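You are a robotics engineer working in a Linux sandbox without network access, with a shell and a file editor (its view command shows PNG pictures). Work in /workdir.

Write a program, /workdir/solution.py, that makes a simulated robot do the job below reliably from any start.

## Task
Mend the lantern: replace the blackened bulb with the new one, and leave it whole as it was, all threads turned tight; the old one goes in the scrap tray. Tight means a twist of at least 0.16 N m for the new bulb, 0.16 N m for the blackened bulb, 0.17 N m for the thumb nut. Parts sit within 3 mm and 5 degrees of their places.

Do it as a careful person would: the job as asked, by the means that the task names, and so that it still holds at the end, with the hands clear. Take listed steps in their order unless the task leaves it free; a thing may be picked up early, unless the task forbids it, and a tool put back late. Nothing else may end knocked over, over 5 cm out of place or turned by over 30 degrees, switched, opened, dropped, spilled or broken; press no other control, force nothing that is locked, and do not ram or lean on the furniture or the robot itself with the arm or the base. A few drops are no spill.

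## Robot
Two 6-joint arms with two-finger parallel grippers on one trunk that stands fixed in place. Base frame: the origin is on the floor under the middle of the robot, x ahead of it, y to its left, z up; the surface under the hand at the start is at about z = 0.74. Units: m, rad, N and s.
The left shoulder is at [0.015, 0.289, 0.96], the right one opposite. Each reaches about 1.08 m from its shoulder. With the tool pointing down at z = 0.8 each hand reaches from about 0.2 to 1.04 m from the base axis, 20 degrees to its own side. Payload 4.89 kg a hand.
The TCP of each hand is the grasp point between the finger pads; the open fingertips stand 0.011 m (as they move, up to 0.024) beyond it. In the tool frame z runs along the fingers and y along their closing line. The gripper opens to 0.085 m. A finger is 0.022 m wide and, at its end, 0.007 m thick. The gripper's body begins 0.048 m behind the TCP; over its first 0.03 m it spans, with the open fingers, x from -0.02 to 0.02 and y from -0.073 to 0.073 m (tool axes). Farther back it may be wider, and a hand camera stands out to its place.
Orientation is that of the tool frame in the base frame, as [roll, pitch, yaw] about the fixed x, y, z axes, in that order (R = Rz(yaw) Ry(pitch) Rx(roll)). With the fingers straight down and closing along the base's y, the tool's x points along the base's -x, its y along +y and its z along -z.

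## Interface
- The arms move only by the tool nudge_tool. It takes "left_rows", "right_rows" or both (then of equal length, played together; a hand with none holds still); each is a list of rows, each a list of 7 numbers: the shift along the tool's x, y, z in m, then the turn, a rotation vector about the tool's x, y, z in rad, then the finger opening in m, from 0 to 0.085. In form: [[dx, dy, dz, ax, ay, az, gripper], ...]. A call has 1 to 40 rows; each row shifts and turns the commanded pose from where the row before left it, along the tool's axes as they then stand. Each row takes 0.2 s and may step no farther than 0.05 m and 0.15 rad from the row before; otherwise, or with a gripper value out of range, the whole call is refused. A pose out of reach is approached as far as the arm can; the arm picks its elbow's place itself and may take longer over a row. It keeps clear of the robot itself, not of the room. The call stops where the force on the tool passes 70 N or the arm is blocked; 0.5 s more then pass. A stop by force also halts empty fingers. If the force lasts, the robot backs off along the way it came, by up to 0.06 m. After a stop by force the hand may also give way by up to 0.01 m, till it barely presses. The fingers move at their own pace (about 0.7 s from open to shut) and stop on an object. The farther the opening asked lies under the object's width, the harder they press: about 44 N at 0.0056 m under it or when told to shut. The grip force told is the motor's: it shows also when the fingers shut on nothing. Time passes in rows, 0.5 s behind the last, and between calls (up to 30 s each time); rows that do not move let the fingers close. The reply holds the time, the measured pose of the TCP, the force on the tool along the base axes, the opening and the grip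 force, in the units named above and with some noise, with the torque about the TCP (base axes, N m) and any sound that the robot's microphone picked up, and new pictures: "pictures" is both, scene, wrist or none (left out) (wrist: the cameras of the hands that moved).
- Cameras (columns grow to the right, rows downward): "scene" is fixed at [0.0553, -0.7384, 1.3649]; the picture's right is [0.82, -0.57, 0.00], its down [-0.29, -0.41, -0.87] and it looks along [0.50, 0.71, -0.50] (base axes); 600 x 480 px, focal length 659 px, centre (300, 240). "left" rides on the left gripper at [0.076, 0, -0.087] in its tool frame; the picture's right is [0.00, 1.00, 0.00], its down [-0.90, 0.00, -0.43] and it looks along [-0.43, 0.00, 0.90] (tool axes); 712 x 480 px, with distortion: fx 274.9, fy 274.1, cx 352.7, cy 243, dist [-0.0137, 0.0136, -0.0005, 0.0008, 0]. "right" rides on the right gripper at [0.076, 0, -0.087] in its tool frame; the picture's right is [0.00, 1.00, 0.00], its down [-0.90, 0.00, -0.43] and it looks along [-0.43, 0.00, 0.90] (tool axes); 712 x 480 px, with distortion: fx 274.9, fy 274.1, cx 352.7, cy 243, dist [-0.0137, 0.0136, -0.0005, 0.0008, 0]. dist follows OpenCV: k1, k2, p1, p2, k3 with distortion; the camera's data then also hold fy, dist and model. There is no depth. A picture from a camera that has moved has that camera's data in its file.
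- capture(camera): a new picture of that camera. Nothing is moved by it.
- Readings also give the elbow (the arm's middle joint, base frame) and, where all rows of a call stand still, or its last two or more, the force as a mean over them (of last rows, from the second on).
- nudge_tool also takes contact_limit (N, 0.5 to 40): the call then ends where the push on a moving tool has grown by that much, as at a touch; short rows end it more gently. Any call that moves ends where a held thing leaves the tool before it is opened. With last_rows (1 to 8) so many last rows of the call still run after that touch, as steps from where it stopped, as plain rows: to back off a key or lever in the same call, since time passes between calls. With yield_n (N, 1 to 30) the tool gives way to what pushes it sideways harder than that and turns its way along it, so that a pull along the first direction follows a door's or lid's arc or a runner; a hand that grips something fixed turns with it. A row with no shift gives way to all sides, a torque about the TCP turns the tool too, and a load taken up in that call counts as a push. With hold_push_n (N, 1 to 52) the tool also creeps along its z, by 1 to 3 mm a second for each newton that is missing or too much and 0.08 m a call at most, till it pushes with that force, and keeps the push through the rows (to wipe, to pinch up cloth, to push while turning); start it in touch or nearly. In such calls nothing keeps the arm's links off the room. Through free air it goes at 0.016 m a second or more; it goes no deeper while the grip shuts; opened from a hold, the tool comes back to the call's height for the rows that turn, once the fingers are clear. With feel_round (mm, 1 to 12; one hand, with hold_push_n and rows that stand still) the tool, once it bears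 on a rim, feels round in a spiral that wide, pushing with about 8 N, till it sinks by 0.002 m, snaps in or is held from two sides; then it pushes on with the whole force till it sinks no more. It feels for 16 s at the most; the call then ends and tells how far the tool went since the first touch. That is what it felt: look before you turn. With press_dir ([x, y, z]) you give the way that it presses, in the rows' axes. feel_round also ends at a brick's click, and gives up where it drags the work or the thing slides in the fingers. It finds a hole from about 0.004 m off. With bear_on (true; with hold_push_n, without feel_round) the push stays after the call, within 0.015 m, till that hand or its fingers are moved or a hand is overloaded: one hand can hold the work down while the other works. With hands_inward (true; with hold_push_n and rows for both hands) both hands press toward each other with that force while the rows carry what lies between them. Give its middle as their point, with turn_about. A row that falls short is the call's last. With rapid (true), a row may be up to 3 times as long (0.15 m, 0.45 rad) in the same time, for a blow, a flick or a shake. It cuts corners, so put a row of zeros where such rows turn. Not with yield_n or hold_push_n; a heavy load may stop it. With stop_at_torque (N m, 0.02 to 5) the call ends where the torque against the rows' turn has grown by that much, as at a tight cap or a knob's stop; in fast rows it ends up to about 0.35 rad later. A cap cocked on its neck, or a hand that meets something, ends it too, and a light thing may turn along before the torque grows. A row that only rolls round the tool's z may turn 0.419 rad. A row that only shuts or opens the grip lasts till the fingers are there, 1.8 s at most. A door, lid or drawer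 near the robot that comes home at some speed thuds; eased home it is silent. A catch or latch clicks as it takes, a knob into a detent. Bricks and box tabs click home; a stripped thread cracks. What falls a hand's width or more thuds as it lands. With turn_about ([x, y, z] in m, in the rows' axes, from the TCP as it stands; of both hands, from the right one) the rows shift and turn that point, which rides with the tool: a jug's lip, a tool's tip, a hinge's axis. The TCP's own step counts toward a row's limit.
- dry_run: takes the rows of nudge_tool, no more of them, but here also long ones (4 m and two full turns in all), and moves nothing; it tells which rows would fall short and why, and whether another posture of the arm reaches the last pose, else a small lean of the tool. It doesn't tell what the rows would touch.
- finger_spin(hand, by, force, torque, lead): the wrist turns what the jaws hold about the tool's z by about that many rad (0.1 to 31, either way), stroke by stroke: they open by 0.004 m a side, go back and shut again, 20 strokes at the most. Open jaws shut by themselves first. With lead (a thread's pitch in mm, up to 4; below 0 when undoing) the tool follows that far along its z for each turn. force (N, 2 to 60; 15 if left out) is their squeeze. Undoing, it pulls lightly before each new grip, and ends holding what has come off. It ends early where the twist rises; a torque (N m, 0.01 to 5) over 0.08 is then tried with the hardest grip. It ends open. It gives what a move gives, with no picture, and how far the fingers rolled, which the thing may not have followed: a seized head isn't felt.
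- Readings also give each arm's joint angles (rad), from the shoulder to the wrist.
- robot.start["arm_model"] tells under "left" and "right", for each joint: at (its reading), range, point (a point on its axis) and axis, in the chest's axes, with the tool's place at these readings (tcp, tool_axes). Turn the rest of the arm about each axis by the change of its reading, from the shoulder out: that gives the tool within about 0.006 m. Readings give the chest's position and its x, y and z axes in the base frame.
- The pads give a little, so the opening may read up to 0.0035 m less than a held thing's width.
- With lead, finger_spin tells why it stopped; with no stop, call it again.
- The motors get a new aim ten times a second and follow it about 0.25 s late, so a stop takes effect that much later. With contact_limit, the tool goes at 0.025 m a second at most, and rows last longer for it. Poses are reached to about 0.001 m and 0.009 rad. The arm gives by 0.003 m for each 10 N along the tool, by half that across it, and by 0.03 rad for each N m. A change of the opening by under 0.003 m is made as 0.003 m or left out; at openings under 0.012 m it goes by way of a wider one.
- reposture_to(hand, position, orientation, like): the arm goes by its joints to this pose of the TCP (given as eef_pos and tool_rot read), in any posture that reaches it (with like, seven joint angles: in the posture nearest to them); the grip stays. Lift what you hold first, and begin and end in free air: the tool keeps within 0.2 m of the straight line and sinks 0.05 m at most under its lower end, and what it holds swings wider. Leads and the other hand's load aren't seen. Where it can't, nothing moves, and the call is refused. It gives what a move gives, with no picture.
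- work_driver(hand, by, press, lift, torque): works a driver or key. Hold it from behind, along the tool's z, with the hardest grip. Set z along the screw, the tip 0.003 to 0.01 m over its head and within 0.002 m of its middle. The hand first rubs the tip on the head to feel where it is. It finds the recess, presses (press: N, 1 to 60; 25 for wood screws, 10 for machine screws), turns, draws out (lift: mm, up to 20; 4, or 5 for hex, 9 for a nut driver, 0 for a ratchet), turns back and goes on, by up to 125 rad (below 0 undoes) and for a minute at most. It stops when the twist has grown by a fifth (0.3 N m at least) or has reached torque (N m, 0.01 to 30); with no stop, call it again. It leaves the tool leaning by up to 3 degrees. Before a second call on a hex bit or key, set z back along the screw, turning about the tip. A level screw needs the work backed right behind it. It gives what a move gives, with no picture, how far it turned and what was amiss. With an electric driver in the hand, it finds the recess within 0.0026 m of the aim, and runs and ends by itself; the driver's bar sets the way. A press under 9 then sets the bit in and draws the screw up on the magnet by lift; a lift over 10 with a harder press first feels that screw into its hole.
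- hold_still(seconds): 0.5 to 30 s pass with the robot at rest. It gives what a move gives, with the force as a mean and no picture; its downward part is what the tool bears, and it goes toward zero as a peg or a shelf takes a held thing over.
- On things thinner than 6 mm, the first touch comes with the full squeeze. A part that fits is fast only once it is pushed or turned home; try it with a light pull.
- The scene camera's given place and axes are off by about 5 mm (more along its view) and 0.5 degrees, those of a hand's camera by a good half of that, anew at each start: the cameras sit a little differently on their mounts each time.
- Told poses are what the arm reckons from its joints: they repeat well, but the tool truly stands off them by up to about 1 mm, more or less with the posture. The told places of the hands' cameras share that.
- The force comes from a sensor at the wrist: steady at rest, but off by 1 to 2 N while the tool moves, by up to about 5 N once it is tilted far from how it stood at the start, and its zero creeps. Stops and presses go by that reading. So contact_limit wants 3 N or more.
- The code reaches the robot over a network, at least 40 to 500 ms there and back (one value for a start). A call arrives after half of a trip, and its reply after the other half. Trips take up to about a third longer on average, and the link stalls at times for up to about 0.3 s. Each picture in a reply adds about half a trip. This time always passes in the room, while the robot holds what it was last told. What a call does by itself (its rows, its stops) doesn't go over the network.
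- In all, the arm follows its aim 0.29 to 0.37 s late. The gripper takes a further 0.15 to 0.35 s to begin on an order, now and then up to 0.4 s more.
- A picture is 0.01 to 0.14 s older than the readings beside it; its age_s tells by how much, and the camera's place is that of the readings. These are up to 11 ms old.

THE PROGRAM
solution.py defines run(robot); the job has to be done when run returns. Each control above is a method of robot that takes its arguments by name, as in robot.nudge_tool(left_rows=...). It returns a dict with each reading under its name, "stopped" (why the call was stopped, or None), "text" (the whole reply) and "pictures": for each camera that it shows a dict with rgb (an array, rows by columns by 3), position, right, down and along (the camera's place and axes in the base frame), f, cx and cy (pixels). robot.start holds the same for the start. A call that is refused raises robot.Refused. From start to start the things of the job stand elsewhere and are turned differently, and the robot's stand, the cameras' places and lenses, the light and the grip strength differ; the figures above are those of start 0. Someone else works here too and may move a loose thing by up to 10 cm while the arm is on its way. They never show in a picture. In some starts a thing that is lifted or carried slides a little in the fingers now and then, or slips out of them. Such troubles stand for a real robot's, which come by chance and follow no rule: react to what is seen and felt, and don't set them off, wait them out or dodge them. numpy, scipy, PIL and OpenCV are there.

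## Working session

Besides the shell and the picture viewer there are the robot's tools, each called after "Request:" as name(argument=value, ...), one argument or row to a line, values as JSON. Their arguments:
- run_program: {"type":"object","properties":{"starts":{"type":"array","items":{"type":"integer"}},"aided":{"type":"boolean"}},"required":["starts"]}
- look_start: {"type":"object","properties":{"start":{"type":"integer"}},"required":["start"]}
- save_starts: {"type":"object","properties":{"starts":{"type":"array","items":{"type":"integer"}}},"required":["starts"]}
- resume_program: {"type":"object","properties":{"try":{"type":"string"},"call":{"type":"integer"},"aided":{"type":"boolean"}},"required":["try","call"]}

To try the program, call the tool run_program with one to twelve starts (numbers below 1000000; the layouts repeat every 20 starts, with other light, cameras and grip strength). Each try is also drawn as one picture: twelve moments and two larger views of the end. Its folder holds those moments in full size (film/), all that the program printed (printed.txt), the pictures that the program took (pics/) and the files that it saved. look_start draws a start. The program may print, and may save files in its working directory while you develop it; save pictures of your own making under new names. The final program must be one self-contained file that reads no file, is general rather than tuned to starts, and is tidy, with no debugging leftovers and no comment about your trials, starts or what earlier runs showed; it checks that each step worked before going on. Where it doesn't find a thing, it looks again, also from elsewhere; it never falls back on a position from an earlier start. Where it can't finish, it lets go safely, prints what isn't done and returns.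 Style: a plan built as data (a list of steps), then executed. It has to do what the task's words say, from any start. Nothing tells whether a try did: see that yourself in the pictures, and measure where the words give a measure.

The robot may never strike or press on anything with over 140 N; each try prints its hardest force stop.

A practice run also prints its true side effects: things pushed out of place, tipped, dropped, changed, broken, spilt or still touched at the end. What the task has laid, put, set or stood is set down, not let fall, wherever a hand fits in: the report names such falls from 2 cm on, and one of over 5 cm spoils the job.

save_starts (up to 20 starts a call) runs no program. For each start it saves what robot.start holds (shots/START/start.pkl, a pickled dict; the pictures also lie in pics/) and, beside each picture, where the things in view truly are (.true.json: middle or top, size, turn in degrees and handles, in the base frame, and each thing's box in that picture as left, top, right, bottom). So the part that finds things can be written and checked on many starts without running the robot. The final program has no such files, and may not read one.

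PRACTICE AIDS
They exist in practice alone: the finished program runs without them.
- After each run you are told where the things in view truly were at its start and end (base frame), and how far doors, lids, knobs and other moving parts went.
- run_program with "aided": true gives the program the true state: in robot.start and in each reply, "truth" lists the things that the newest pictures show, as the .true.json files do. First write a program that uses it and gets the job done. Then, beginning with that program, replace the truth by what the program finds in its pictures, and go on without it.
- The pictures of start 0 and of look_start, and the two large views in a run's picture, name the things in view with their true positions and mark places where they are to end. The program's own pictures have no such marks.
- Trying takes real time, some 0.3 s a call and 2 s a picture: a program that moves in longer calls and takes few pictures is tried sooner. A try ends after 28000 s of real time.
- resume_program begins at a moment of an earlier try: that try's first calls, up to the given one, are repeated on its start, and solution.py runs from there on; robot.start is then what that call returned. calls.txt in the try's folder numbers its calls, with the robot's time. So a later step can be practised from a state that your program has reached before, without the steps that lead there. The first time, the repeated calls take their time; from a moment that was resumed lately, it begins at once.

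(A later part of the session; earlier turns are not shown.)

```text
carry 41.7 [0.466, 0.1974, 0.8394] 0.0435 [0.9, -0.6, -0.3] ([0.466, 0.197, 0.818], -102.0, 0) ([0.6, -0.062, 0.757], 100.0, 0) None
carry 43.4 [0.4658, 0.0971, 0.8602] 0.0435 [0.3, 0.0, -0.1] ([0.466, 0.097, 0.838], -102.0, 0) ([0.6, -0.062, 0.757], 100.0, 0) None
down 46.9 [0.466, 0.0969, 0.8029] 0.0435 [0.4, -0.2, 1.2] ([0.466, 0.097, 0.781], -102.0, 0) ([0.6, -0.062, 0.757], 100.0, 0) stopped in row 3 (left hand): the force on the tool changed by as much as was asked; the commanded pose now lies on the row's line, as far along as the tool got
end 50.5 [0.466, 0.0969, 0.8997] 0.0699 [0.1, -0.4, -0.2] ([0.466, 0.097, 0.781], -102.0, 0) ([0.6, -0.062, 0.757], 100.0, 0) None

start 8: the program ran to its end; ended at 51 s after 23 calls; force stops 0; side effects: none; picture: runs/005_start8/film.png
truly, at the start (base frame, m): caged glass middle [0.663, 0.09, 0.824], turned -90.0 degrees; new bulb middle [0.49, 0.072, 0.781], turned -70.0 degrees; thumb nut middle [0.663, 0.152, 0.782], turned -90.0 degrees; thumb nut middle [0.663, 0.028, 0.782], turned -90.0 degrees; blackened bulb middle [0.663, 0.09, 0.807], turned -90.0 degrees; scrap tray top [0.628, -0.08, 0.744], turned 90.0 degrees; scrap tray middle [0.628, -0.08, 0.757], turned -90.0 degrees; brown mailer right inner wall middle [0.593, 0.417, 0.741], turned to 0.0 degrees (shut 90.0, open 0.0); green bus bar middle [0.688, -0.205, 0.747], turned 0.0 degrees; bulb holder middle [0.5, 0.044, 0.75], turned -70.0 degrees; brown mailer right wall top middle [0.593, 0.454, 0.741], turned to 0.0 degrees (shut 90.0, open 0.0); brown bus bar middle [0.688, -0.245, 0.747], turned 0.0 degrees; brown mailer right outer wall middle [0.593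, 0.492, 0.741], turned to -0.0 degrees (shut 90.0, open 0.0); socket lid middle [0.772, 0.395, 0.794], turned to -0.0 degrees (shut 0.0, open 115.0); blue bus bar middle [0.688, -0.285, 0.747], turned 0.0 degrees; brown mailer right front ear middle [0.506, 0.506, 0.741], turned to -0.0 degrees (shut 90.0, open 0.0)
truly, at the end (base frame, m): caged glass middle [0.663, 0.09, 0.824], turned -90.0 degrees; new bulb middle [0.489, 0.072, 0.781], turned -70.0 degrees; thumb nut middle [0.663, 0.152, 0.782], turned -90.0 degrees; thumb nut middle [0.663, 0.028, 0.782], turned -90.0 degrees; blackened bulb middle [0.663, 0.09, 0.807], turned -90.0 degrees; scrap tray top [0.628, -0.08, 0.744], turned 90.0 degrees; bulb holder middle [0.5, 0.044, 0.75], turned -70.0 degrees; scrap tray middle [0.628, -0.08, 0.757], turned -90.0 degrees; green bus bar middle [0.688, -0.205, 0.747], turned 0.0 degrees; brown mailer right inner wall middle [0.593, 0.417, 0.741], turned to 0.0 degrees (shut 90.0, open 0.0); rocker switch middle [0.623, -0.47, 0.753], turned -90.0 degrees; brown bus bar middle [0.688, -0.245, 0.747], turned 0.0 degrees; terminal block middle [0.623, -0.415, 0.747], turned -90.0 degrees; brown mailer right wall top middle [0.593, 0.454, 0.741], turned to 0.0 degrees (shut 90.0, open 0.0); blue bus bar middle [0.688, -0.285, 0.747], turned 0.0 degrees; strip gland middle [0.628, -0.337, 0.752], turned -180.0 degrees
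truly, parts that move: brown mailer right inner wall turns from 90 (shut) to 0 (open) degrees: 0 at the start, 0 to 0 on the way, 0 at the end; brown mailer right wall top turns from 90 (shut) to 0 (open) degrees: 0 at the start, 0 to 0 on the way, 0 at the end; brown mailer right outer wall turns from 90 (shut) to 0 (open) degrees: -0 at the start, -0 to -0 on the way, -0 at the end; socket lid turns from 0 (shut) to 115 (open) degrees: -0 at the start, -0 to -0 on the way, -0 at the end; brown mailer right front ear turns from 90 (shut) to 0 (open) degrees: -0 at the start, -0 to -0 on the way, -0 at the end; brown mailer right back ear turns from 90 (shut) to 0 (open) degrees: 0 at the start, 0 to 0 on the way, 0 at the end; brown mailer front wall turns from 90 (shut) to 0 (open) degrees: 0 at the start, 0 to 0 on the way, 0 at the end; brown mailer right lid wing turns from 90 (shut) to 0 (open) degrees: 0 at the start, 0 to 0 on the way, 0 at the end
, 0.0894, 1.0798] 0.0851 [0.5, 0.6, 0.3] ([0.49, 0.072, 0.781], -70.0, 0) ([0.628, -0.08, 0.757], -90.0, 0) None
top 7.8 [0.7225, 0.0905, 0.9596] 0.0851 [-0.1, 0.1, 0.9] ([0.49, 0.072, 0.781], -70.0, 0) ([0.628, -0.08, 0.757], -90.0, 0) None
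topL 11.4 [0.6639, 0.1198, 0.9299] 0.0851 [0.5, -0.1, 0.7] ([0.49, 0.072, 0.781], -70.0, 0) ([0.628, -0.08, 0.757], -90.0, 0) None
nutL 13.1 [0.6624, 0.1521, 0.84] 0.0851 [-0.5, 0.4, 0.7] ([0.49, 0.072, 0.781], -70.0, 0) ([0.628, -0.08, 0.757], -90.0, 0) None
mid 18.3 [0.6634, 0.0897, 0.9297] 0.0851 [0.3, 0.8, -0.1] ([0.49, 0.072, 0.781], -70.0, 0) ([0.628, -0.08, 0.757], -90.0, 0) None
topR 21.8 [0.6622, 0.0279, 0.93] 0.0851 [0.2, 0.2, 0.3] ([0.49, 0.072, 0.781], -70.0, 0) ([0.628, -0.08, 0.757], -90.0, 0) None
nutR 23.5 [0.6632, 0.0276, 0.8397] 0.0851 [0.2, -0.5, 0.2] ([0.49, 0.072, 0.781], -70.0, 0) ([0.628, -0.08, 0.757], -90.0, 0) None
front 28.6 [0.5631, 0.0906, 0.949] 0.0851 [0.4, 0.0, 0.4] ([0.49, 0.072, 0.781], -70.0, 0) ([0.628, -0.08, 0.757], -90.0, 0) None
bulb 30.4 [0.4894, 0.0723, 0.8706] 0.0851 [0.6, -0.3, 0.8] ([0.49, 0.072, 0.781], -70.0, 0) ([0.628, -0.08, 0.757], -90.0, 0) None
bulbopen 33.2 [0.4903, 0.0721, 0.8037] 0.0703 [0.2, 0.5, 0.1] ([0.49, 0.072, 0.781], -70.0, 0) ([0.628, -0.08, 0.757], -90.0, 0) None
bulbgrip 35.3 [0.4903, 0.072, 0.804] 0.0441 [-0.1, 0.7, 2.5] ([0.49, 0.072, 0.781], -70.0, 0) ([0.628, -0.08, 0.757], -90.0, 0) None
lift 36.7 [0.4898, 0.0721, 0.8396] 0.0441 [0.2, -0.1, 0.0] ([0.489, 0.072, 0.817], -70.0, 0) ([0.628, -0.08, 0.757], -90.0, 0) None
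carry 38.4 [0.4896, 0.1716, 0.8401] 0.0441 [0.4, -0.3, 0.3] ([0.489, 0.172, 0.817], -70.0, 1) ([0.628, -0.08, 0.757], -90.0, 0) None
carry 40.1 [0.4902, 0.0716, 0.8598] 0.0441 [0.0, 0.3, -0.2] ([0.489, 0.072, 0.837], -70.0, 1) ([0.628, -0.08, 0.757], -90.0, 0) None
carry 41.9 [0.4899, 0.1726, 0.8405] 0.0441 [-0.4, 0.0, -0.1] ([0.489, 0.173, 0.818], -70.0, 0) ([0.628, -0.08, 0.757], -90.0, 0) None
carry 43.6 [0.4901, 0.0723, 0.8595] 0.0441 [0.2, 0.4, 0.2] ([0.489, 0.072, 0.836], -70.0, 0) ([0.628, -0.08, 0.757], -90.0, 0) None
down 47.2 [0.4903, 0.0717, 0.8039] 0.0441 [-0.4, 0.2, 1.5] ([0.49, 0.072, 0.781], -70.0, 0) ([0.628, -0.08, 0.757], -90.0, 0) stopped in row 3 (left hand): the force on the tool changed by as much as was asked; the commanded pose now lies on the row's line, as far along as the tool got
end 50.5 [0.4897, 0.0721, 0.8997] 0.0703 [0.0, 0.0, 0.7] ([0.489, 0.072, 0.781], -70.0, 0) ([0.628, -0.08, 0.757], -90.0, 0) None

start 12: the program ran to its end; ended at 48 s after 23 calls; force stops 0; side effects: none; picture: runs/005_start12/film.png
truly, at the start (base frame, m): caged glass middle [0.663, -0.01, 0.824], turned -90.0 degrees; new bulb middle [0.504, 0.033, 0.781], turned -83.0 degrees; thumb nut middle [0.663, 0.052, 0.782], turned -90.0 degrees; thumb nut middle [0.663, -0.072, 0.782], turned -90.0 degrees; blackened bulb middle [0.663, -0.01, 0.807], turned -90.0 degrees; scrap tray top [0.628, -0.18, 0.744], turned 90.0 degrees; blue bus bar middle [0.688, -0.385, 0.747], turned 0.0 degrees; strip gland middle [0.628, -0.437, 0.752], turned -180.0 degrees; brown bus bar middle [0.688, -0.345, 0.747], turned 0.0 degrees; green bus bar middle [0.688, -0.305, 0.747], turned 0.0 degrees; brown mailer right inner wall middle [0.593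, 0.317, 0.741], turned to 0.0 degrees (shut 90.0, open 0.0); terminal block middle [0.623, -0.515, 0.747], turned -90.0 degrees; cartridge fuse middle [0.833, -0.36, 0.76], turned -90.0 degrees; socket lid middle [0.772, 0.295, 0.794], turned to -0.0 degrees (shut 0.0, open 115.0); brown mailer right wall top middle [0.593, 0.354, 0.741], turned to 0.0 degrees (shut 90.0, open 0.0); fuse block middle [0.833, -0.36, 0.747], turned -90.0 degrees
truly, at the end (base frame, m): caged glass middle [0.663, -0.01, 0.824], turned -90.0 degrees; new bulb middle [0.505, 0.033, 0.781], turned -75.0 degrees; thumb nut middle [0.663, 0.052, 0.782], turned -90.0 degrees; thumb nut middle [0.663, -0.072, 0.782], turned -90.0 degrees; blackened bulb middle [0.663, -0.01, 0.807], turned -90.0 degrees; scrap tray top [0.628, -0.18, 0.744], turned 90.0 degrees; bulb holder middle [0.508, 0.004, 0.75], turned -83.0 degrees; scrap tray middle [0.628, -0.18, 0.757], turned -90.0 degrees; brown mailer right inner wall middle [0.593, 0.317, 0.741], turned to 0.0 degrees (shut 90.0, open 0.0); brown mailer right wall top middle [0.593, 0.354, 0.741], turned to 0.0 degrees (shut 90.0, open 0.0); brown mailer front wall middle [0.505, 0.52, 0.741], turned to 0.0 degrees (shut 90.0, open 0.0); brown mailer right front ear middle [0.506, 0.406, 0.741], turned to -0.0 degrees (shut 90.0, open 0.0); socket lid middle [0.772, 0.295, 0.794], turned to -0.0 degrees (shut 0.0, open 115.0); brown mailer left front ear middle [0.506, 0.634, 0.741], turned to -0.0 degrees (shut 90.0, open 0.0); green sample socket middle [0.768, 0.295, 0.768], turned -90.0 degrees; brown mailer middle [0.593, 0.52, 0.741], turned -90.0 degrees
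truly, parts that move: brown mailer right inner wall turns from 90 (shut) to 0 (open) degrees: 0 at the start, 0 to 0 on the way, 0 at the end; socket lid turns from 0 (shut) to 115 (open) degrees: -0 at the start, -0 to -0 on the way, -0 at the end; brown mailer right wall top turns from 90 (shut) to 0 (open) degrees: 0 at the start, 0 to 0 on the way, 0 at the end; brown mailer front wall turns from 90 (shut) to 0 (open) degrees: 0 at the start, 0 to 0 on the way, 0 at the end; brown mailer right front ear turns from 90 (shut) to 0 (open) degrees: -0 at the start, -0 to -0 on the way, -0 at the end; brown mailer left front ear turns from 90 (shut) to 0 (open) degrees: -0 at the start, -0 to -0 on the way, -0 at the end; brown mailer right outer wall turns from 90 (shut) to 0 (open) degrees: -0 at the start, -0 to -0 on the way, -0 at the end; brown mailer left outer wall turns from 90 (shut) to 0 (open) degrees: -0 at the start, -0 to -0 on the way, -0 at the end
] 0.0851 [-0.1, -0.8, 1.3] ([0.504, 0.033, 0.781], -83.0, 0) ([0.628, -0.18, 0.757], -90.0, 0) None
top 7.9 [0.7234, -0.0099, 0.9601] 0.0851 [0.2, -0.2, 0.7] ([0.504, 0.033, 0.781], -83.0, 0) ([0.628, -0.18, 0.757], -90.0, 0) None
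topL 11.3 [0.6633, 0.0199, 0.9302] 0.0851 [0.1, -0.8, 1.0] ([0.504, 0.033, 0.781], -83.0, 0) ([0.628, -0.18, 0.757], -90.0, 0) None
nutL 12.9 [0.663, 0.0521, 0.84] 0.0851 [-0.4, -0.2, 1.6] ([0.504, 0.033, 0.781], -83.0, 0) ([0.628, -0.18, 0.757], -90.0, 0) None
mid 17.9 [0.6624, -0.01, 0.9301] 0.0851 [-0.6, 0.0, 0.8] ([0.504, 0.033, 0.781], -83.0, 0) ([0.628, -0.18, 0.757], -90.0, 0) None
topR 21.2 [0.6638, -0.0716, 0.9302] 0.0851 [-0.2, 0.9, 0.3] ([0.504, 0.033, 0.781], -83.0, 0) ([0.628, -0.18, 0.757], -90.0, 0) None
nutR 22.9 [0.663, -0.0727, 0.8398] 0.0851 [-0.3, -0.3, 1.1] ([0.504, 0.033, 0.781], -83.0, 0) ([0.628, -0.18, 0.757], -90.0, 0) None
front 27.8 [0.5625, -0.0098, 0.9504] 0.0851 [-0.7, -0.7, 0.1] ([0.504, 0.033, 0.781], -83.0, 0) ([0.628, -0.18, 0.757], -90.0, 0) None
bulb 29.4 [0.5039, 0.033, 0.8701] 0.0851 [0.0, -0.3, 0.9] ([0.504, 0.033, 0.781], -83.0, 0) ([0.628, -0.18, 0.757], -90.0, 0) None
bulbopen 32.0 [0.5032, 0.0333, 0.8023] 0.07 [0.4, -0.5, 1.9] ([0.504, 0.033, 0.781], -83.0, 0) ([0.628, -0.18, 0.757], -90.0, 0) None
bulbgrip 34.2 [0.5033, 0.0333, 0.8026] 0.0444 [0.5, -0.4, 2.0] ([0.504, 0.034, 0.781], -83.0, 0) ([0.628, -0.18, 0.757], -90.0, 0) None
lift 35.4 [0.5043, 0.0322, 0.8395] 0.0444 [0.0, -0.2, -0.1] ([0.505, 0.033, 0.818], -83.0, 0) ([0.628, -0.18, 0.757], -90.0, 0) None
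carry 37.0 [0.5034, 0.1339, 0.8403] 0.043 [-0.5, -0.3, -0.4] ([0.504, 0.134, 0.819], -74.0, 0) ([0.628, -0.18, 0.757], -90.0, 0) None
carry 38.6 [0.5034, 0.0326, 0.8598] 0.043 [-0.1, 0.0, -0.1] ([0.504, 0.033, 0.838], -75.0, 0) ([0.628, -0.18, 0.757], -90.0, 0) None
carry 40.2 [0.504, 0.1329, 0.8401] 0.043 [0.1, 0.5, 0.5] ([0.505, 0.134, 0.819], -75.0, 0) ([0.628, -0.18, 0.757], -90.0, 0) None
carry 41.8 [0.5047, 0.0332, 0.86] 0.043 [0.1, -0.2, 0.0] ([0.505, 0.034, 0.839], -75.0, 0) ([0.628, -0.18, 0.757], -90.0, 0) None
down 45.2 [0.504, 0.0334, 0.8026] 0.043 [-0.3, 0.0, 1.9] ([0.505, 0.034, 0.781], -75.0, 0) ([0.628, -0.18, 0.757], -90.0, 0) stopped in row 3 (right hand): the force on the tool changed by as much as was asked; the commanded pose now lies on the row's line, as far along as the tool got
end 48.2 [0.5041, 0.0333, 0.8997] 0.07 [0.0, 0.1, 0.3] ([0.505, 0.033, 0.781], -75.0, 0) ([0.628, -0.18, 0.757], -90.0, 0) None

start 14: the program ran to its end; ended at 46 s after 23 calls; force stops 0; side effects: none; picture: runs/005_start14/film.png
truly, at the start (base frame, m): caged glass middle [0.663, -0.06, 0.824], turned -90.0 degrees; new bulb middle [0.534, 0.011, 0.781], turned -100.0 degrees; thumb nut middle [0.663, 0.002, 0.782], turned -90.0 degrees; thumb nut middle [0.663, -0.122, 0.782], turned -90.0 degrees; blackened bulb middle [0.663, -0.06, 0.807], turned -90.0 degrees; scrap tray top [0.628, -0.23, 0.744], turned 90.0 degrees; socket lid middle [0.772, 0.245, 0.794], turned to -0.0 degrees (shut 0.0, open 115.0); brown bus bar middle [0.688, -0.395, 0.747], turned 0.0 degrees; green bus bar middle [0.688, -0.355, 0.747], turned 0.0 degrees; blue bus bar middle [0.688, -0.435, 0.747], turned 0.0 degrees; cartridge fuse middle [0.833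, -0.41, 0.76], turned -90.0 degrees; strip gland middle [0.628, -0.487, 0.752], turned -180.0 degrees; green sample socket middle [0.768, 0.245, 0.768], turned -90.0 degrees; fuse block middle [0.833, -0.41, 0.747], turned -90.0 degrees; brown mailer right inner wall middle [0.593, 0.267, 0.741], turned to 0.0 degrees (shut 90.0, open 0.0); brown mailer right wall top middle [0.593, 0.304, 0.741], turned to 0.0 degrees (shut 90.0, open 0.0)
truly, at the end (base frame, m): caged glass middle [0.663, -0.06, 0.824], turned -90.0 degrees; new bulb middle [0.534, 0.011, 0.781], turned -101.0 degrees; thumb nut middle [0.663, 0.002, 0.782], turned -90.0 degrees; thumb nut middle [0.663, -0.122, 0.782], turned -90.0 degrees; blackened bulb middle [0.663, -0.06, 0.807], turned -90.0 degrees; scrap tray top [0.628, -0.23, 0.744], turned 90.0 degrees; bulb holder middle [0.529, -0.018, 0.75], turned -100.0 degrees; scrap tray middle [0.628, -0.23, 0.757], turned -90.0 degrees; brown mailer right inner wall middle [0.593, 0.267, 0.741], turned to 0.0 degrees (shut 90.0, open 0.0); brown mailer right wall top middle [0.593, 0.304, 0.741], turned to 0.0 degrees (shut 90.0, open 0.0); socket lid middle [0.772, 0.245, 0.794], turned to -0.0 degrees (shut 0.0, open 115.0); green sample socket middle [0.768, 0.245, 0.768], turned -90.0 degrees; brown mailer front wall middle [0.505, 0.47, 0.741], turned to 0.0 degrees (shut 90.0, open 0.0); brown mailer right outer wall middle [0.593, 0.342, 0.741], turned to -0.0 degrees (shut 90.0, open 0.0); brown mailer left front ear middle [0.506, 0.584, 0.741], turned to -0.0 degrees (shut 90.0, open 0.0); brown mailer right front ear middle [0.506, 0.356, 0.741], turned to -0.0 degrees (shut 90.0, open 0.0)
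truly, parts that move: socket lid turns from 0 (shut) to 115 (open) degrees: -0 at the start, -0 to -0 on the way, -0 at the end; brown mailer right inner wall turns from 90 (shut) to 0 (open) degrees: 0 at the start, 0 to 0 on the way, 0 at the end; brown mailer right wall top turns from 90 (shut) to 0 (open) degrees: 0 at the start, 0 to 0 on the way, 0 at the end; brown mailer front wall turns from 90 (shut) to 0 (open) degrees: 0 at the start, 0 to 0 on the way, 0 at the end; brown mailer left front ear turns from 90 (shut) to 0 (open) degrees: -0 at the start, -0 to -0 on the way, -0 at the end; brown mailer right front ear turns from 90 (shut) to 0 (open) degrees: -0 at the start, -0 to -0 on the way, -0 at the end; brown mailer left outer wall turns from 90 (shut) to 0 (open) degrees: -0 at the start, -0 to -0 on the way, -0 at the end; brown mailer left wall top turns from 90 (shut) to 0 (open) degrees: 0 at the start, 0 to 0 on the way, 0 at the end
.5] ([0.534, 0.011, 0.781], -100.0, 0) ([0.628, -0.23, 0.757], -90.0, 0) None
top 7.5 [0.7231, -0.0603, 0.9601] 0.0852 [-0.1, 0.1, -0.2] ([0.534, 0.011, 0.781], -100.0, 0) ([0.628, -0.23, 0.757], -90.0, 0) None
topL 10.8 [0.6622, -0.0301, 0.9299] 0.0852 [0.3, 0.1, 0.1] ([0.534, 0.011, 0.781], -100.0, 0) ([0.628, -0.23, 0.757], -90.0, 0) None
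nutL 12.3 [0.6637, 0.0024, 0.84] 0.0852 [-0.1, -0.1, -0.1] ([0.534, 0.011, 0.781], -100.0, 0) ([0.628, -0.23, 0.757], -90.0, 0) None
mid 17.0 [0.6629, -0.0601, 0.93] 0.0852 [-0.2, 0.4, -0.4] ([0.534, 0.011, 0.781], -100.0, 0) ([0.628, -0.23, 0.757], -90.0, 0) None
topR 20.3 [0.6632, -0.1221, 0.9295] 0.0852 [0.4, 0.0, -0.5] ([0.534, 0.011, 0.781], -100.0, 0) ([0.628, -0.23, 0.757], -90.0, 0) None
nutR 21.8 [0.6624, -0.122, 0.8406] 0.0852 [0.2, -0.1, -0.4] ([0.534, 0.011, 0.781], -100.0, 0) ([0.628, -0.23, 0.757], -90.0, 0) None
front 26.6 [0.5626, -0.0608, 0.9498] 0.0852 [0.3, 0.3, 0.0] ([0.534, 0.011, 0.781], -100.0, 0) ([0.628, -0.23, 0.757], -90.0, 0) None
bulb 28.1 [0.5344, 0.0113, 0.8698] 0.0852 [-0.2, 0.1, -0.1] ([0.534, 0.011, 0.781], -100.0, 0) ([0.628, -0.23, 0.757], -90.0, 0) None
bulbopen 30.4 [0.5334, 0.0107, 0.8034] 0.0704 [0.1, -0.2, 0.3] ([0.534, 0.011, 0.781], -100.0, 0) ([0.628, -0.23, 0.757], -90.0, 0) None
bulbgrip 32.8 [0.5333, 0.0108, 0.8039] 0.044 [0.2, 0.4, 0.0] ([0.534, 0.011, 0.781], -100.0, 0) ([0.628, -0.23, 0.757], -90.0, 0) None
lift 33.8 [0.5342, 0.0105, 0.8398] 0.044 [0.0, 0.3, -0.5] ([0.535, 0.011, 0.817], -101.0, 0) ([0.628, -0.23, 0.757], -90.0, 0) None
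carry 35.3 [0.5334, 0.1118, 0.8397] 0.044 [0.4, -0.2, -0.7] ([0.534, 0.112, 0.817], -100.0, 0) ([0.628, -0.23, 0.757], -90.0, 0) None
carry 36.8 [0.5344, 0.0108, 0.8604] 0.044 [0.0, 0.5, -0.2] ([0.535, 0.011, 0.837], -101.0, 1) ([0.628, -0.23, 0.757], -90.0, 0) None
carry 38.3 [0.5334, 0.1112, 0.8395] 0.044 [-0.1, -0.3, -0.4] ([0.534, 0.111, 0.817], -100.0, 1) ([0.628, -0.23, 0.757], -90.0, 0) None
carry 39.8 [0.5337, 0.0109, 0.86] 0.044 [0.0, 0.3, -0.6] ([0.534, 0.011, 0.837], -101.0, 0) ([0.628, -0.23, 0.757], -90.0, 0) None
down 43.1 [0.534, 0.0109, 0.8042] 0.044 [0.7, 0.2, 0.8] ([0.534, 0.011, 0.781], -100.0, 0) ([0.628, -0.23, 0.757], -90.0, 0) stopped in row 3 (right hand): the force on the tool changed by as much as was asked; the commanded pose now lies on the row's line, as far along as the tool got
end 46.0 [0.5339, 0.011, 0.9002] 0.0704 [0.2, 0.2, -0.7] ([0.534, 0.011, 0.781], -101.0, 0) ([0.628, -0.23, 0.757], -90.0, 0) None

start 15: the program ran to its end; ended at 54 s after 23 calls; force stops 0; side effects: none; picture: runs/005_start15/film.png
truly, at the start (base frame, m): caged glass middle [0.613, -0.06, 0.824], turned -90.0 degrees; new bulb middle [0.468, -0.117, 0.781], turned -103.0 degrees; thumb nut middle [0.613, 0.002, 0.782], turned -90.0 degrees; thumb nut middle [0.613, -0.122, 0.782], turned -90.0 degrees; blackened bulb middle [0.613, -0.06, 0.807], turned -90.0 degrees; scrap tray top [0.578, -0.23, 0.744], turned 90.0 degrees; scrap tray middle [0.578, -0.23, 0.757], turned -90.0 degrees; green bus bar middle [0.638, -0.355, 0.747], turned 0.0 degrees; brown bus bar middle [0.638, -0.395, 0.747], turned 0.0 degrees; bulb holder middle [0.461, -0.146, 0.75], turned -103.0 degrees; socket lid middle [0.722, 0.245, 0.794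], turned to -0.0 degrees (shut 0.0, open 115.0); blue bus bar middle [0.638, -0.435, 0.747], turned 0.0 degrees; strip gland middle [0.578, -0.487, 0.752], turned -180.0 degrees; brown mailer right inner wall middle [0.543, 0.267, 0.741], turned to 0.0 degrees (shut 90.0, open 0.0); brown mailer right wall top middle [0.543, 0.304, 0.741], turned to 0.0 degrees (shut 90.0, open 0.0); green sample socket middle [0.718, 0.245, 0.768], turned -90.0 degrees
truly, at the end (base frame, m): caged glass middle [0.613, -0.06, 0.824], turned -90.0 degrees; new bulb middle [0.467, -0.116, 0.781], turned -104.0 degrees; thumb nut middle [0.613, 0.002, 0.782], turned -90.0 degrees; thumb nut middle [0.613, -0.122, 0.782], turned -90.0 degrees; blackened bulb middle [0.613, -0.06, 0.807], turned -90.0 degrees; scrap tray top [0.578, -0.23, 0.744], turned 90.0 degrees; bulb holder middle [0.461, -0.146, 0.75], turned -103.0 degrees; scrap tray middle [0.578, -0.23, 0.757], turned -90.0 degrees; green bus bar middle [0.638, -0.355, 0.747], turned 0.0 degrees; brown bus bar middle [0.638, -0.395, 0.747], turned 0.0 degrees; brown mailer front wall middle [0.455, 0.47, 0.741], turned to 0.0 degrees (shut 90.0, open 0.0); brown mailer left front ear middle [0.456, 0.584, 0.741], turned to -0.0 degrees (shut 90.0, open 0.0); brown mailer middle [0.543, 0.47, 0.741], turned -90.0 degrees; brown mailer right front ear middle [0.456, 0.356, 0.741], turned to -0.0 degrees (shut 90.0, open 0.0); brown mailer left outer wall middle [0.543, 0.598, 0.741], turned to -0.0 degrees (shut 90.0, open 0.0); blue bus bar middle [0.638, -0.435, 0.747], turned 0.0 degrees
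truly, parts that move: socket lid turns from 0 (shut) to 115 (open) degrees: -0 at the start, -0 to -0 on the way, -0 at the end; brown mailer right inner wall turns from 90 (shut) to 0 (open) degrees: 0 at the start, 0 to 0 on the way, 0 at the end; brown mailer right wall top turns from 90 (shut) to 0 (open) degrees: 0 at the start, 0 to 0 on the way, 0 at the end; brown mailer front wall turns from 90 (shut) to 0 (open) degrees: 0 at the start, 0 to 0 on the way, 0 at the end; brown mailer left front ear turns from 90 (shut) to 0 (open) degrees: -0 at the start, -0 to -0 on the way, -0 at the end; brown mailer right front ear turns from 90 (shut) to 0 (open) degrees: -0 at the start, -0 to -0 on the way, -0 at the end; brown mailer left outer wall turns from 90 (shut) to 0 (open) degrees: -0 at the start, -0 to -0 on the way, -0 at the end; brown mailer left wall top turns from 90 (shut) to 0 (open) degrees: 0 at the start, 0 to 0 on the way, 0 at the end
0.23, 0.757], -90.0, 0) None
top 7.8 [0.6736, -0.0606, 0.9603] 0.0851 [-0.9, -1.5, -0.4] ([0.468, -0.117, 0.781], -103.0, 0) ([0.578, -0.23, 0.757], -90.0, 0) None
topL 11.4 [0.6128, -0.0299, 0.9299] 0.0851 [0.1, -1.2, -0.2] ([0.468, -0.117, 0.781], -103.0, 0) ([0.578, -0.23, 0.757], -90.0, 0) None
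nutL 13.3 [0.6128, 0.0029, 0.8407] 0.0851 [-1.3, -1.0, 0.1] ([0.468, -0.117, 0.781], -103.0, 0) ([0.578, -0.23, 0.757], -90.0, 0) None
mid 18.6 [0.6122, -0.0595, 0.9298] 0.0851 [-0.3, -0.5, -0.6] ([0.468, -0.117, 0.781], -103.0, 0) ([0.578, -0.23, 0.757], -90.0, 0) None
topR 22.2 [0.6131, -0.1223, 0.9301] 0.0851 [-0.5, 0.1, -0.2] ([0.468, -0.117, 0.781], -103.0, 0) ([0.578, -0.23, 0.757], -90.0, 0) None
nutR 24.1 [0.6133, -0.1222, 0.84] 0.0851 [0.1, -0.8, 0.3] ([0.468, -0.117, 0.781], -103.0, 0) ([0.578, -0.23, 0.757], -90.0, 0) None
front 29.4 [0.5127, -0.0587, 0.9503] 0.0851 [-0.1, -0.6, -0.6] ([0.468, -0.117, 0.781], -103.0, 0) ([0.578, -0.23, 0.757], -90.0, 0) None
bulb 31.4 [0.4684, -0.1178, 0.8698] 0.0851 [-0.6, -0.8, 0.4] ([0.468, -0.117, 0.781], -103.0, 0) ([0.578, -0.23, 0.757], -90.0, 0) None
bulbopen 34.9 [0.4687, -0.1165, 0.8034] 0.07 [-0.4, -1.0, -0.1] ([0.468, -0.117, 0.781], -103.0, 0) ([0.578, -0.23, 0.757], -90.0, 0) None
bulbgrip 37.3 [0.4686, -0.1165, 0.8038] 0.0432 [-0.2, -1.1, 0.0] ([0.468, -0.117, 0.781], -104.0, 0) ([0.578, -0.23, 0.757], -90.0, 0) None
lift 38.7 [0.468, -0.1173, 0.84] 0.0432 [-0.6, -0.9, -0.6] ([0.467, -0.117, 0.817], -104.0, 1) ([0.578, -0.23, 0.757], -90.0, 0) None
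carry 40.5 [0.4677, -0.0171, 0.8392] 0.0432 [0.6, -0.8, -0.7] ([0.467, -0.017, 0.817], -104.0, 0) ([0.578, -0.23, 0.757], -90.0, 0) None
carry 42.4 [0.4681, -0.1174, 0.8603] 0.0432 [-0.2, -0.6, -0.1] ([0.467, -0.117, 0.837], -104.0, 0) ([0.578, -0.23, 0.757], -90.0, 0) None
carry 44.3 [0.4681, -0.0169, 0.8398] 0.0432 [-0.1, -1.3, 0.1] ([0.467, -0.017, 0.817], -104.0, 0) ([0.578, -0.23, 0.757], -90.0, 0) None
carry 46.2 [0.4679, -0.1167, 0.86] 0.0432 [-0.4, -0.5, -0.4] ([0.467, -0.117, 0.837], -104.0, 0) ([0.578, -0.23, 0.757], -90.0, 0) None
down 49.8 [0.4678, -0.1164, 0.8039] 0.0432 [-0.1, -0.9, 1.6] ([0.467, -0.116, 0.781], -104.0, 0) ([0.578, -0.23, 0.757], -90.0, 0) stopped in row 3 (right hand): the force on the tool changed by as much as was asked; the commanded pose now lies on the row's line, as far along as the tool got
end 53.1 [0.4676, -0.1175, 0.8994] 0.07 [0.3, -1.2, 0.4] ([0.467, -0.116, 0.781], -104.0, 0) ([0.578, -0.23, 0.757], -90.0, 0) None

start 17: the program ran to its end; ended at 54 s after 23 calls; force stops 0; side effects: none; picture: runs/005_start17/film.png
truly, at the start (base frame, m): caged glass middle [0.613, 0.09, 0.824], turned -90.0 degrees; new bulb middle [0.491, 0.205, 0.781], turned -111.0 degrees; thumb nut middle [0.613, 0.152, 0.782], turned -90.0 degrees; thumb nut middle [0.613, 0.028, 0.782], turned -90.0 degrees; blackened bulb middle [0.613, 0.09, 0.807], turned -90.0 degrees; scrap tray top [0.578, -0.08, 0.744], turned 90.0 degrees; socket lid middle [0.722, 0.395, 0.794], turned to -0.0 degrees (shut 0.0, open 115.0); brown mailer right inner wall middle [0.543, 0.417, 0.741], turned to 0.0 degrees (shut 90.0, open 0.0); brown mailer right wall top middle [0.543, 0.454, 0.741], turned to 0.0 degrees (shut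 90.0, open 0.0); green sample socket middle [0.718, 0.395, 0.768], turned -90.0 degrees; bulb holder middle [0.48, 0.177, 0.75], turned -111.0 degrees; brown mailer right outer wall middle [0.543, 0.492, 0.741], turned to -0.0 degrees (shut 90.0, open 0.0); scrap tray middle [0.578, -0.08, 0.757], turned -90.0 degrees; green bus bar middle [0.638, -0.205, 0.747], turned 0.0 degrees; brown bus bar middle [0.638, -0.245, 0.747], turned 0.0 degrees; brown mailer right back ear middle [0.63, 0.506, 0.741], turned to 0.0 degrees (shut 90.0, open 0.0)
truly, at the end (base frame, m): caged glass middle [0.613, 0.09, 0.824], turned -90.0 degrees; new bulb middle [0.492, 0.205, 0.781], turned -111.0 degrees; thumb nut middle [0.613, 0.152, 0.782], turned -90.0 degrees; thumb nut middle [0.613, 0.028, 0.782], turned -90.0 degrees; blackened bulb middle [0.613, 0.09, 0.807], turned -90.0 degrees; scrap tray top [0.578, -0.08, 0.744], turned 90.0 degrees; bulb holder middle [0.48, 0.177, 0.75], turned -111.0 degrees; brown mailer right inner wall middle [0.543, 0.417, 0.741], turned to 0.0 degrees (shut 90.0, open 0.0); brown mailer right wall top middle [0.543, 0.454, 0.741], turned to 0.0 degrees (shut 90.0, open 0.0); lantern leaflet middle [0.78, 0.091, 0.873], turned -94.0 degrees; socket lid middle [0.722, 0.395, 0.794], turned to -0.0 degrees (shut 0.0, open 115.0); green sample socket middle [0.718, 0.395, 0.768], turned -90.0 degrees; brown mailer right outer wall middle [0.543, 0.492, 0.741], turned to -0.0 degrees (shut 90.0, open 0.0); scrap tray middle [0.578, -0.08, 0.757], turned -90.0 degrees; brown mailer right front ear middle [0.456, 0.506, 0.741], turned to -0.0 degrees (shut 90.0, open 0.0); brown mailer right back ear middle [0.63, 0.506, 0.741], turned to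 0.0 degrees (shut 90.0, open 0.0)
truly, parts that move: socket lid turns from 0 (shut) to 115 (open) degrees: -0 at the start, -0 to -0 on the way, -0 at the end; brown mailer right inner wall turns from 90 (shut) to 0 (open) degrees: 0 at the start, 0 to 0 on the way, 0 at the end; brown mailer right wall top turns from 90 (shut) to 0 (open) degrees: 0 at the start, 0 to 0 on the way, 0 at the end; brown mailer right outer wall turns from 90 (shut) to 0 (open) degrees: -0 at the start, -0 to -0 on the way, -0 at the end; brown mailer right back ear turns from 90 (shut) to 0 (open) degrees: 0 at the start, 0 to 0 on the way, 0 at the end; brown mailer right front ear turns from 90 (shut) to 0 (open) degrees: -0 at the start, -0 to -0 on the way, -0 at the end; brown mailer right lid wing turns from 90 (shut) to 0 (open) degrees: 0 at the start, 0 to 0 on the way, 0 at the end; brown mailer front wall turns from 90 (shut) to 0 (open) degrees: 0 at the start, 0 to 0 on the way, 0 at the end
ey 5.6 [0.5131, 0.0897, 1.0797] 0.0851 [0.0, 0.0, -0.1] ([0.491, 0.205, 0.781], -111.0, 0) ([0.578, -0.08, 0.757], -90.0, 0) None
top 8.0 [0.6735, 0.0908, 0.9605] 0.0851 [-0.2, -0.1, 0.4] ([0.491, 0.205, 0.781], -111.0, 0) ([0.578, -0.08, 0.757], -90.0, 0) None
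topL 11.6 [0.6129, 0.1201, 0.9311] 0.0851 [0.0, -0.5, -0.1] ([0.491, 0.205, 0.781], -111.0, 0) ([0.578, -0.08, 0.757], -90.0, 0) None
nutL 13.5 [0.6127, 0.152, 0.839] 0.0851 [-0.2, -0.7, 0.8] ([0.491, 0.205, 0.781], -111.0, 0) ([0.578, -0.08, 0.757], -90.0, 0) None
mid 18.9 [0.6135, 0.0905, 0.9302] 0.0851 [-0.2, 0.3, 0.3] ([0.491, 0.205, 0.781], -111.0, 0) ([0.578, -0.08, 0.757], -90.0, 0) None
topR 22.6 [0.6124, 0.0275, 0.9302] 0.0851 [-0.1, 0.1, -0.2] ([0.491, 0.205, 0.781], -111.0, 0) ([0.578, -0.08, 0.757], -90.0, 0) None
nutR 24.4 [0.6134, 0.0282, 0.8402] 0.0851 [-0.2, -0.1, 0.9] ([0.491, 0.205, 0.781], -111.0, 0) ([0.578, -0.08, 0.757], -90.0, 0) None
front 29.8 [0.5126, 0.0896, 0.9504] 0.0851 [0.4, -0.2, 0.3] ([0.491, 0.205, 0.781], -111.0, 0) ([0.578, -0.08, 0.757], -90.0, 0) None
bulb 32.0 [0.4909, 0.2059, 0.871] 0.0851 [0.2, -0.5, 0.4] ([0.491, 0.205, 0.781], -111.0, 0) ([0.578, -0.08, 0.757], -90.0, 0) None
bulbopen 35.0 [0.4904, 0.2052, 0.8028] 0.0703 [0.1, -0.4, 0.6] ([0.491, 0.205, 0.781], -111.0, 0) ([0.578, -0.08, 0.757], -90.0, 0) None
bulbgrip 37.6 [0.4904, 0.2052, 0.803] 0.0444 [-0.4, -0.5, 0.8] ([0.491, 0.205, 0.781], -111.0, 0) ([0.578, -0.08, 0.757], -90.0, 0) None
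lift 39.0 [0.4914, 0.2052, 0.8397] 0.0444 [-0.1, -0.8, -0.3] ([0.492, 0.205, 0.818], -112.0, 0) ([0.578, -0.08, 0.757], -90.0, 0) None
carry 40.9 [0.4917, 0.3047, 0.84] 0.0444 [0.0, -0.4, -0.4] ([0.492, 0.305, 0.818], -112.0, 0) None None
carry 42.8 [0.4908, 0.2047, 0.8603] 0.0444 [-0.1, 0.4, -0.3] ([0.491, 0.205, 0.838], -112.0, 0) ([0.578, -0.08, 0.757], -90.0, 0) None
carry 44.6 [0.491, 0.3057, 0.8405] 0.0444 [0.1, -0.6, 0.2] ([0.491, 0.306, 0.819], -111.0, 0) None None
carry 46.5 [0.4905, 0.205, 0.8601] 0.0444 [-0.1, 0.4, 0.1] ([0.491, 0.205, 0.838], -111.0, 0) ([0.578, -0.08, 0.757], -90.0, 0) None
down 50.2 [0.4914, 0.2054, 0.803] 0.0444 [0.1, -0.1, 1.2] ([0.492, 0.205, 0.781], -111.0, 0) ([0.578, -0.08, 0.757], -90.0, 0) stopped in row 3 (left hand): the force on the tool changed by as much as was asked; the commanded pose now lies on the row's line, as far along as the tool got
end 53.7 [0.4905, 0.2045, 0.8996] 0.0707 [-0.4, 0.2, -0.4] ([0.492, 0.205, 0.781], -111.0, 0) ([0.578, -0.08, 0.757], -90.0, 0) None

start 18: the program ran to its end; ended at 52 s after 23 calls; force stops 0; side effects: none; picture: runs/005_start18/film.png
truly, at the start (base frame, m): caged glass middle [0.563, -0.01, 0.824], turned -90.0 degrees; new bulb middle [0.467, 0.02, 0.781], turned -111.0 degrees; thumb nut middle [0.563, 0.052, 0.782], turned -90.0 degrees; thumb nut middle [0.563, -0.072, 0.782], turned -90.0 degrees; blackened bulb middle [0.563, -0.01, 0.807], turned -90.0 degrees; scrap tray top [0.528, -0.18, 0.744], turned 90.0 degrees; cartridge fuse middle [0.733, -0.36, 0.76], turned -90.0 degrees; green bus bar middle [0.588, -0.305, 0.747], turned 0.0 degrees; brown bus bar middle [0.588, -0.345, 0.747], turned 0.0 degrees; socket lid middle [0.672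, 0.295, 0.794], turned to -0.0 degrees (shut 0.0, open 115.0); fuse block middle [0.733, -0.36, 0.747], turned -90.0 degrees; blue bus bar middle [0.588, -0.385, 0.747], turned 0.0 degrees; scrap tray middle [0.528, -0.18, 0.757], turned -90.0 degrees; green sample socket middle [0.668, 0.295, 0.768], turned -90.0 degrees; strip gland middle [0.528, -0.437, 0.752], turned -180.0 degrees; brown mailer right inner wall middle [0.493, 0.317, 0.741], turned to 0.0 degrees (shut 90.0, open 0.0)
truly, at the end (base frame, m): caged glass middle [0.563, -0.01, 0.824], turned -90.0 degrees; new bulb middle [0.466, 0.021, 0.781], turned -111.0 degrees; thumb nut middle [0.563, 0.052, 0.782], turned -90.0 degrees; thumb nut middle [0.563, -0.072, 0.782], turned -90.0 degrees; blackened bulb middle [0.563, -0.01, 0.807], turned -90.0 degrees; scrap tray top [0.528, -0.18, 0.744], turned 90.0 degrees; bulb holder middle [0.456, -0.008, 0.75], turned -111.0 degrees; scrap tray middle [0.528, -0.18, 0.757], turned -90.0 degrees; brown mailer right inner wall middle [0.493, 0.317, 0.741], turned to 0.0 degrees (shut 90.0, open 0.0); socket lid middle [0.672, 0.295, 0.794], turned to -0.0 degrees (shut 0.0, open 115.0); brown mailer front wall middle [0.405, 0.52, 0.741], turned to 0.0 degrees (shut 90.0, open 0.0); lantern leaflet middle [0.829, -0.008, 0.873], turned -96.0 degrees; brown mailer middle [0.493, 0.52, 0.741], turned -90.0 degrees; green sample socket middle [0.668, 0.295, 0.768], turned -90.0 degrees; brown mailer right wall top middle [0.493, 0.354, 0.741], turned to 0.0 degrees (shut 90.0, open 0.0); brown mailer right front ear middle [0.406, 0.406, 0.741], turned to -0.0 degrees (shut 90.0, open 0.0)
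truly, parts that move: socket lid turns from 0 (shut) to 115 (open) degrees: -0 at the start, -0 to -0 on the way, -0 at the end; brown mailer right inner wall turns from 90 (shut) to 0 (open) degrees: 0 at the start, 0 to 0 on the way, 0 at the end; brown mailer front wall turns from 90 (shut) to 0 (open) degrees: 0 at the start, 0 to 0 on the way, 0 at the end; brown mailer right front ear turns from 90 (shut) to 0 (open) degrees: -0 at the start, -0 to -0 on the way, -0 at the end; brown mailer right outer wall turns from 90 (shut) to 0 (open) degrees: -0 at the start, -0 to -0 on the way, -0 at the end; brown mailer left front ear turns from 90 (shut) to 0 (open) degrees: -0 at the start, -0 to -0 on the way, -0 at the end; brown mailer right wall top turns from 90 (shut) to 0 (open) degrees: 0 at the start, 0 to 0 on the way, 0 at the end; brown mailer back wall turns from 90 (shut) to 0 (open) degrees: -0 at the start, -0 to -0 on the way, -0 at the end
0.5, -0.6, 0.2] ([0.467, 0.02, 0.781], -111.0, 0) ([0.528, -0.18, 0.757], -90.0, 0) None
top 7.9 [0.6233, -0.0098, 0.9606] 0.0851 [-0.1, 0.4, -0.1] ([0.467, 0.02, 0.781], -111.0, 0) ([0.528, -0.18, 0.757], -90.0, 0) None
topL 11.5 [0.5628, 0.0203, 0.9305] 0.0851 [0.5, -0.1, -0.3] ([0.467, 0.02, 0.781], -111.0, 0) ([0.528, -0.18, 0.757], -90.0, 0) None
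nutL 13.2 [0.563, 0.0525, 0.8396] 0.0851 [0.1, -0.3, 0.4] ([0.467, 0.02, 0.781], -111.0, 0) ([0.528, -0.18, 0.757], -90.0, 0) None
mid 18.4 [0.5638, -0.0101, 0.9298] 0.0851 [-0.2, 0.6, -0.1] ([0.467, 0.02, 0.781], -111.0, 0) ([0.528, -0.18, 0.757], -90.0, 0) None
topR 21.9 [0.5627, -0.0721, 0.9302] 0.0851 [0.3, 0.2, -0.3] ([0.467, 0.02, 0.781], -111.0, 0) ([0.528, -0.18, 0.757], -90.0, 0) None
nutR 23.7 [0.5629, -0.0716, 0.8393] 0.0851 [0.1, 0.5, 0.2] ([0.467, 0.02, 0.781], -111.0, 0) ([0.528, -0.18, 0.757], -90.0, 0) None
front 28.9 [0.4625, -0.0101, 0.9503] 0.0851 [0.5, 0.0, -0.5] ([0.467, 0.02, 0.781], -111.0, 0) ([0.528, -0.18, 0.757], -90.0, 0) None
bulb 30.7 [0.4668, 0.02, 0.8703] 0.0851 [0.6, 0.1, 0.2] ([0.467, 0.02, 0.781], -111.0, 0) ([0.528, -0.18, 0.757], -90.0, 0) None
bulbopen 33.6 [0.4676, 0.0198, 0.8028] 0.0701 [0.0, -0.2, -0.3] ([0.467, 0.02, 0.781], -111.0, 0) ([0.528, -0.18, 0.757], -90.0, 0) None
bulbgrip 36.0 [0.4677, 0.0198, 0.8031] 0.0442 [-0.1, -0.4, 2.4] ([0.467, 0.02, 0.781], -111.0, 0) ([0.528, -0.18, 0.757], -90.0, 0) None
lift 37.4 [0.467, 0.0202, 0.84] 0.0442 [-0.1, 0.1, -0.6] ([0.466, 0.02, 0.818], -111.0, 0) ([0.528, -0.18, 0.757], -90.0, 0) None
carry 39.1 [0.4668, 0.1199, 0.8396] 0.0442 [0.1, 0.4, 0.0] ([0.466, 0.12, 0.817], -111.0, 0) ([0.528, -0.18, 0.757], -90.0, 0) None
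carry 40.9 [0.4669, 0.0205, 0.8606] 0.0442 [0.4, -0.3, 0.0] ([0.466, 0.02, 0.838], -111.0, 0) ([0.528, -0.18, 0.757], -90.0, 0) None
carry 42.6 [0.4665, 0.1196, 0.8395] 0.0442 [0.3, 0.0, 0.1] ([0.465, 0.119, 0.817], -111.0, 0) ([0.528, -0.18, 0.757], -90.0, 0) None
carry 44.4 [0.468, 0.0198, 0.8599] 0.0442 [0.1, 0.3, 0.1] ([0.467, 0.02, 0.838], -110.0, 0) ([0.528, -0.18, 0.757], -90.0, 0) None
down 47.9 [0.4671, 0.0205, 0.8033] 0.0442 [0.2, 0.2, 0.9] ([0.466, 0.021, 0.781], -111.0, 0) ([0.528, -0.18, 0.757], -90.0, 0) stopped in row 3 (right hand): the force on the tool changed by as much as was asked; the commanded pose now lies on the row's line, as far along as the tool got
end 51.4 [0.4666, 0.0206, 0.8993] 0.0704 [0.2, 0.4, -0.3] ([0.466, 0.021, 0.781], -111.0, 0) ([0.528, -0.18, 0.757], -90.0, 0) None
```

```bash
cd /workdir; ls -l --time-style=full-iso runs/*/printed.txt | awk '{print $7,$9}'
```

```text
10:01:01.920078931 runs/002_start0/printed.txt
10:05:12.564069633 runs/003_start0/printed.txt
10:18:49.824039316 runs/004_start0/printed.txt
10:26:49.056021539 runs/005_start1/printed.txt
10:26:08.715812827 runs/005_start12/printed.txt
10:26:01.584023300 runs/005_start14/printed.txt
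10:26:48.952021543 runs/005_start15/printed.txt
10:26:10.876022955 runs/005_start17/printed.txt
10:25:29.808024479 runs/005_start18/printed.txt
10:26:50.188021497 runs/005_start2/printed.txt
10:26:50.540021484 runs/005_start3/printed.txt
10:25:27.268024573 runs/005_start4/printed.txt
10:26:12.532022894 runs/005_start5/printed.txt
10:25:31.156024429 runs/005_start7/printed.txt
10:25:28.732024519 runs/005_start8/printed.txt
```

```bash
cd /workdir
ls runs/005_start17; python3 - <<'EOF'
import pickle, numpy as np
from PIL import Image
log=pickle.load(open('/workdir/runs/005_start17/log.pkl','rb'))
ims=[]
for tag,r in log:
    if tag in('survey','top','topL','nutL','nutR','front','bulb','bulbgrip','lift'):
        ims.append(r['pictures']['left']['rgb'])
M=np.vstack([np.hstack(ims[i:i+3]) for i in (0,3,6)])
Image.fromarray(M).save('/workdir/dev/v.png')
EOF
```

```text
calls.txt
film
film.png
log.pkl
pics
printed.txt
solution.py
```

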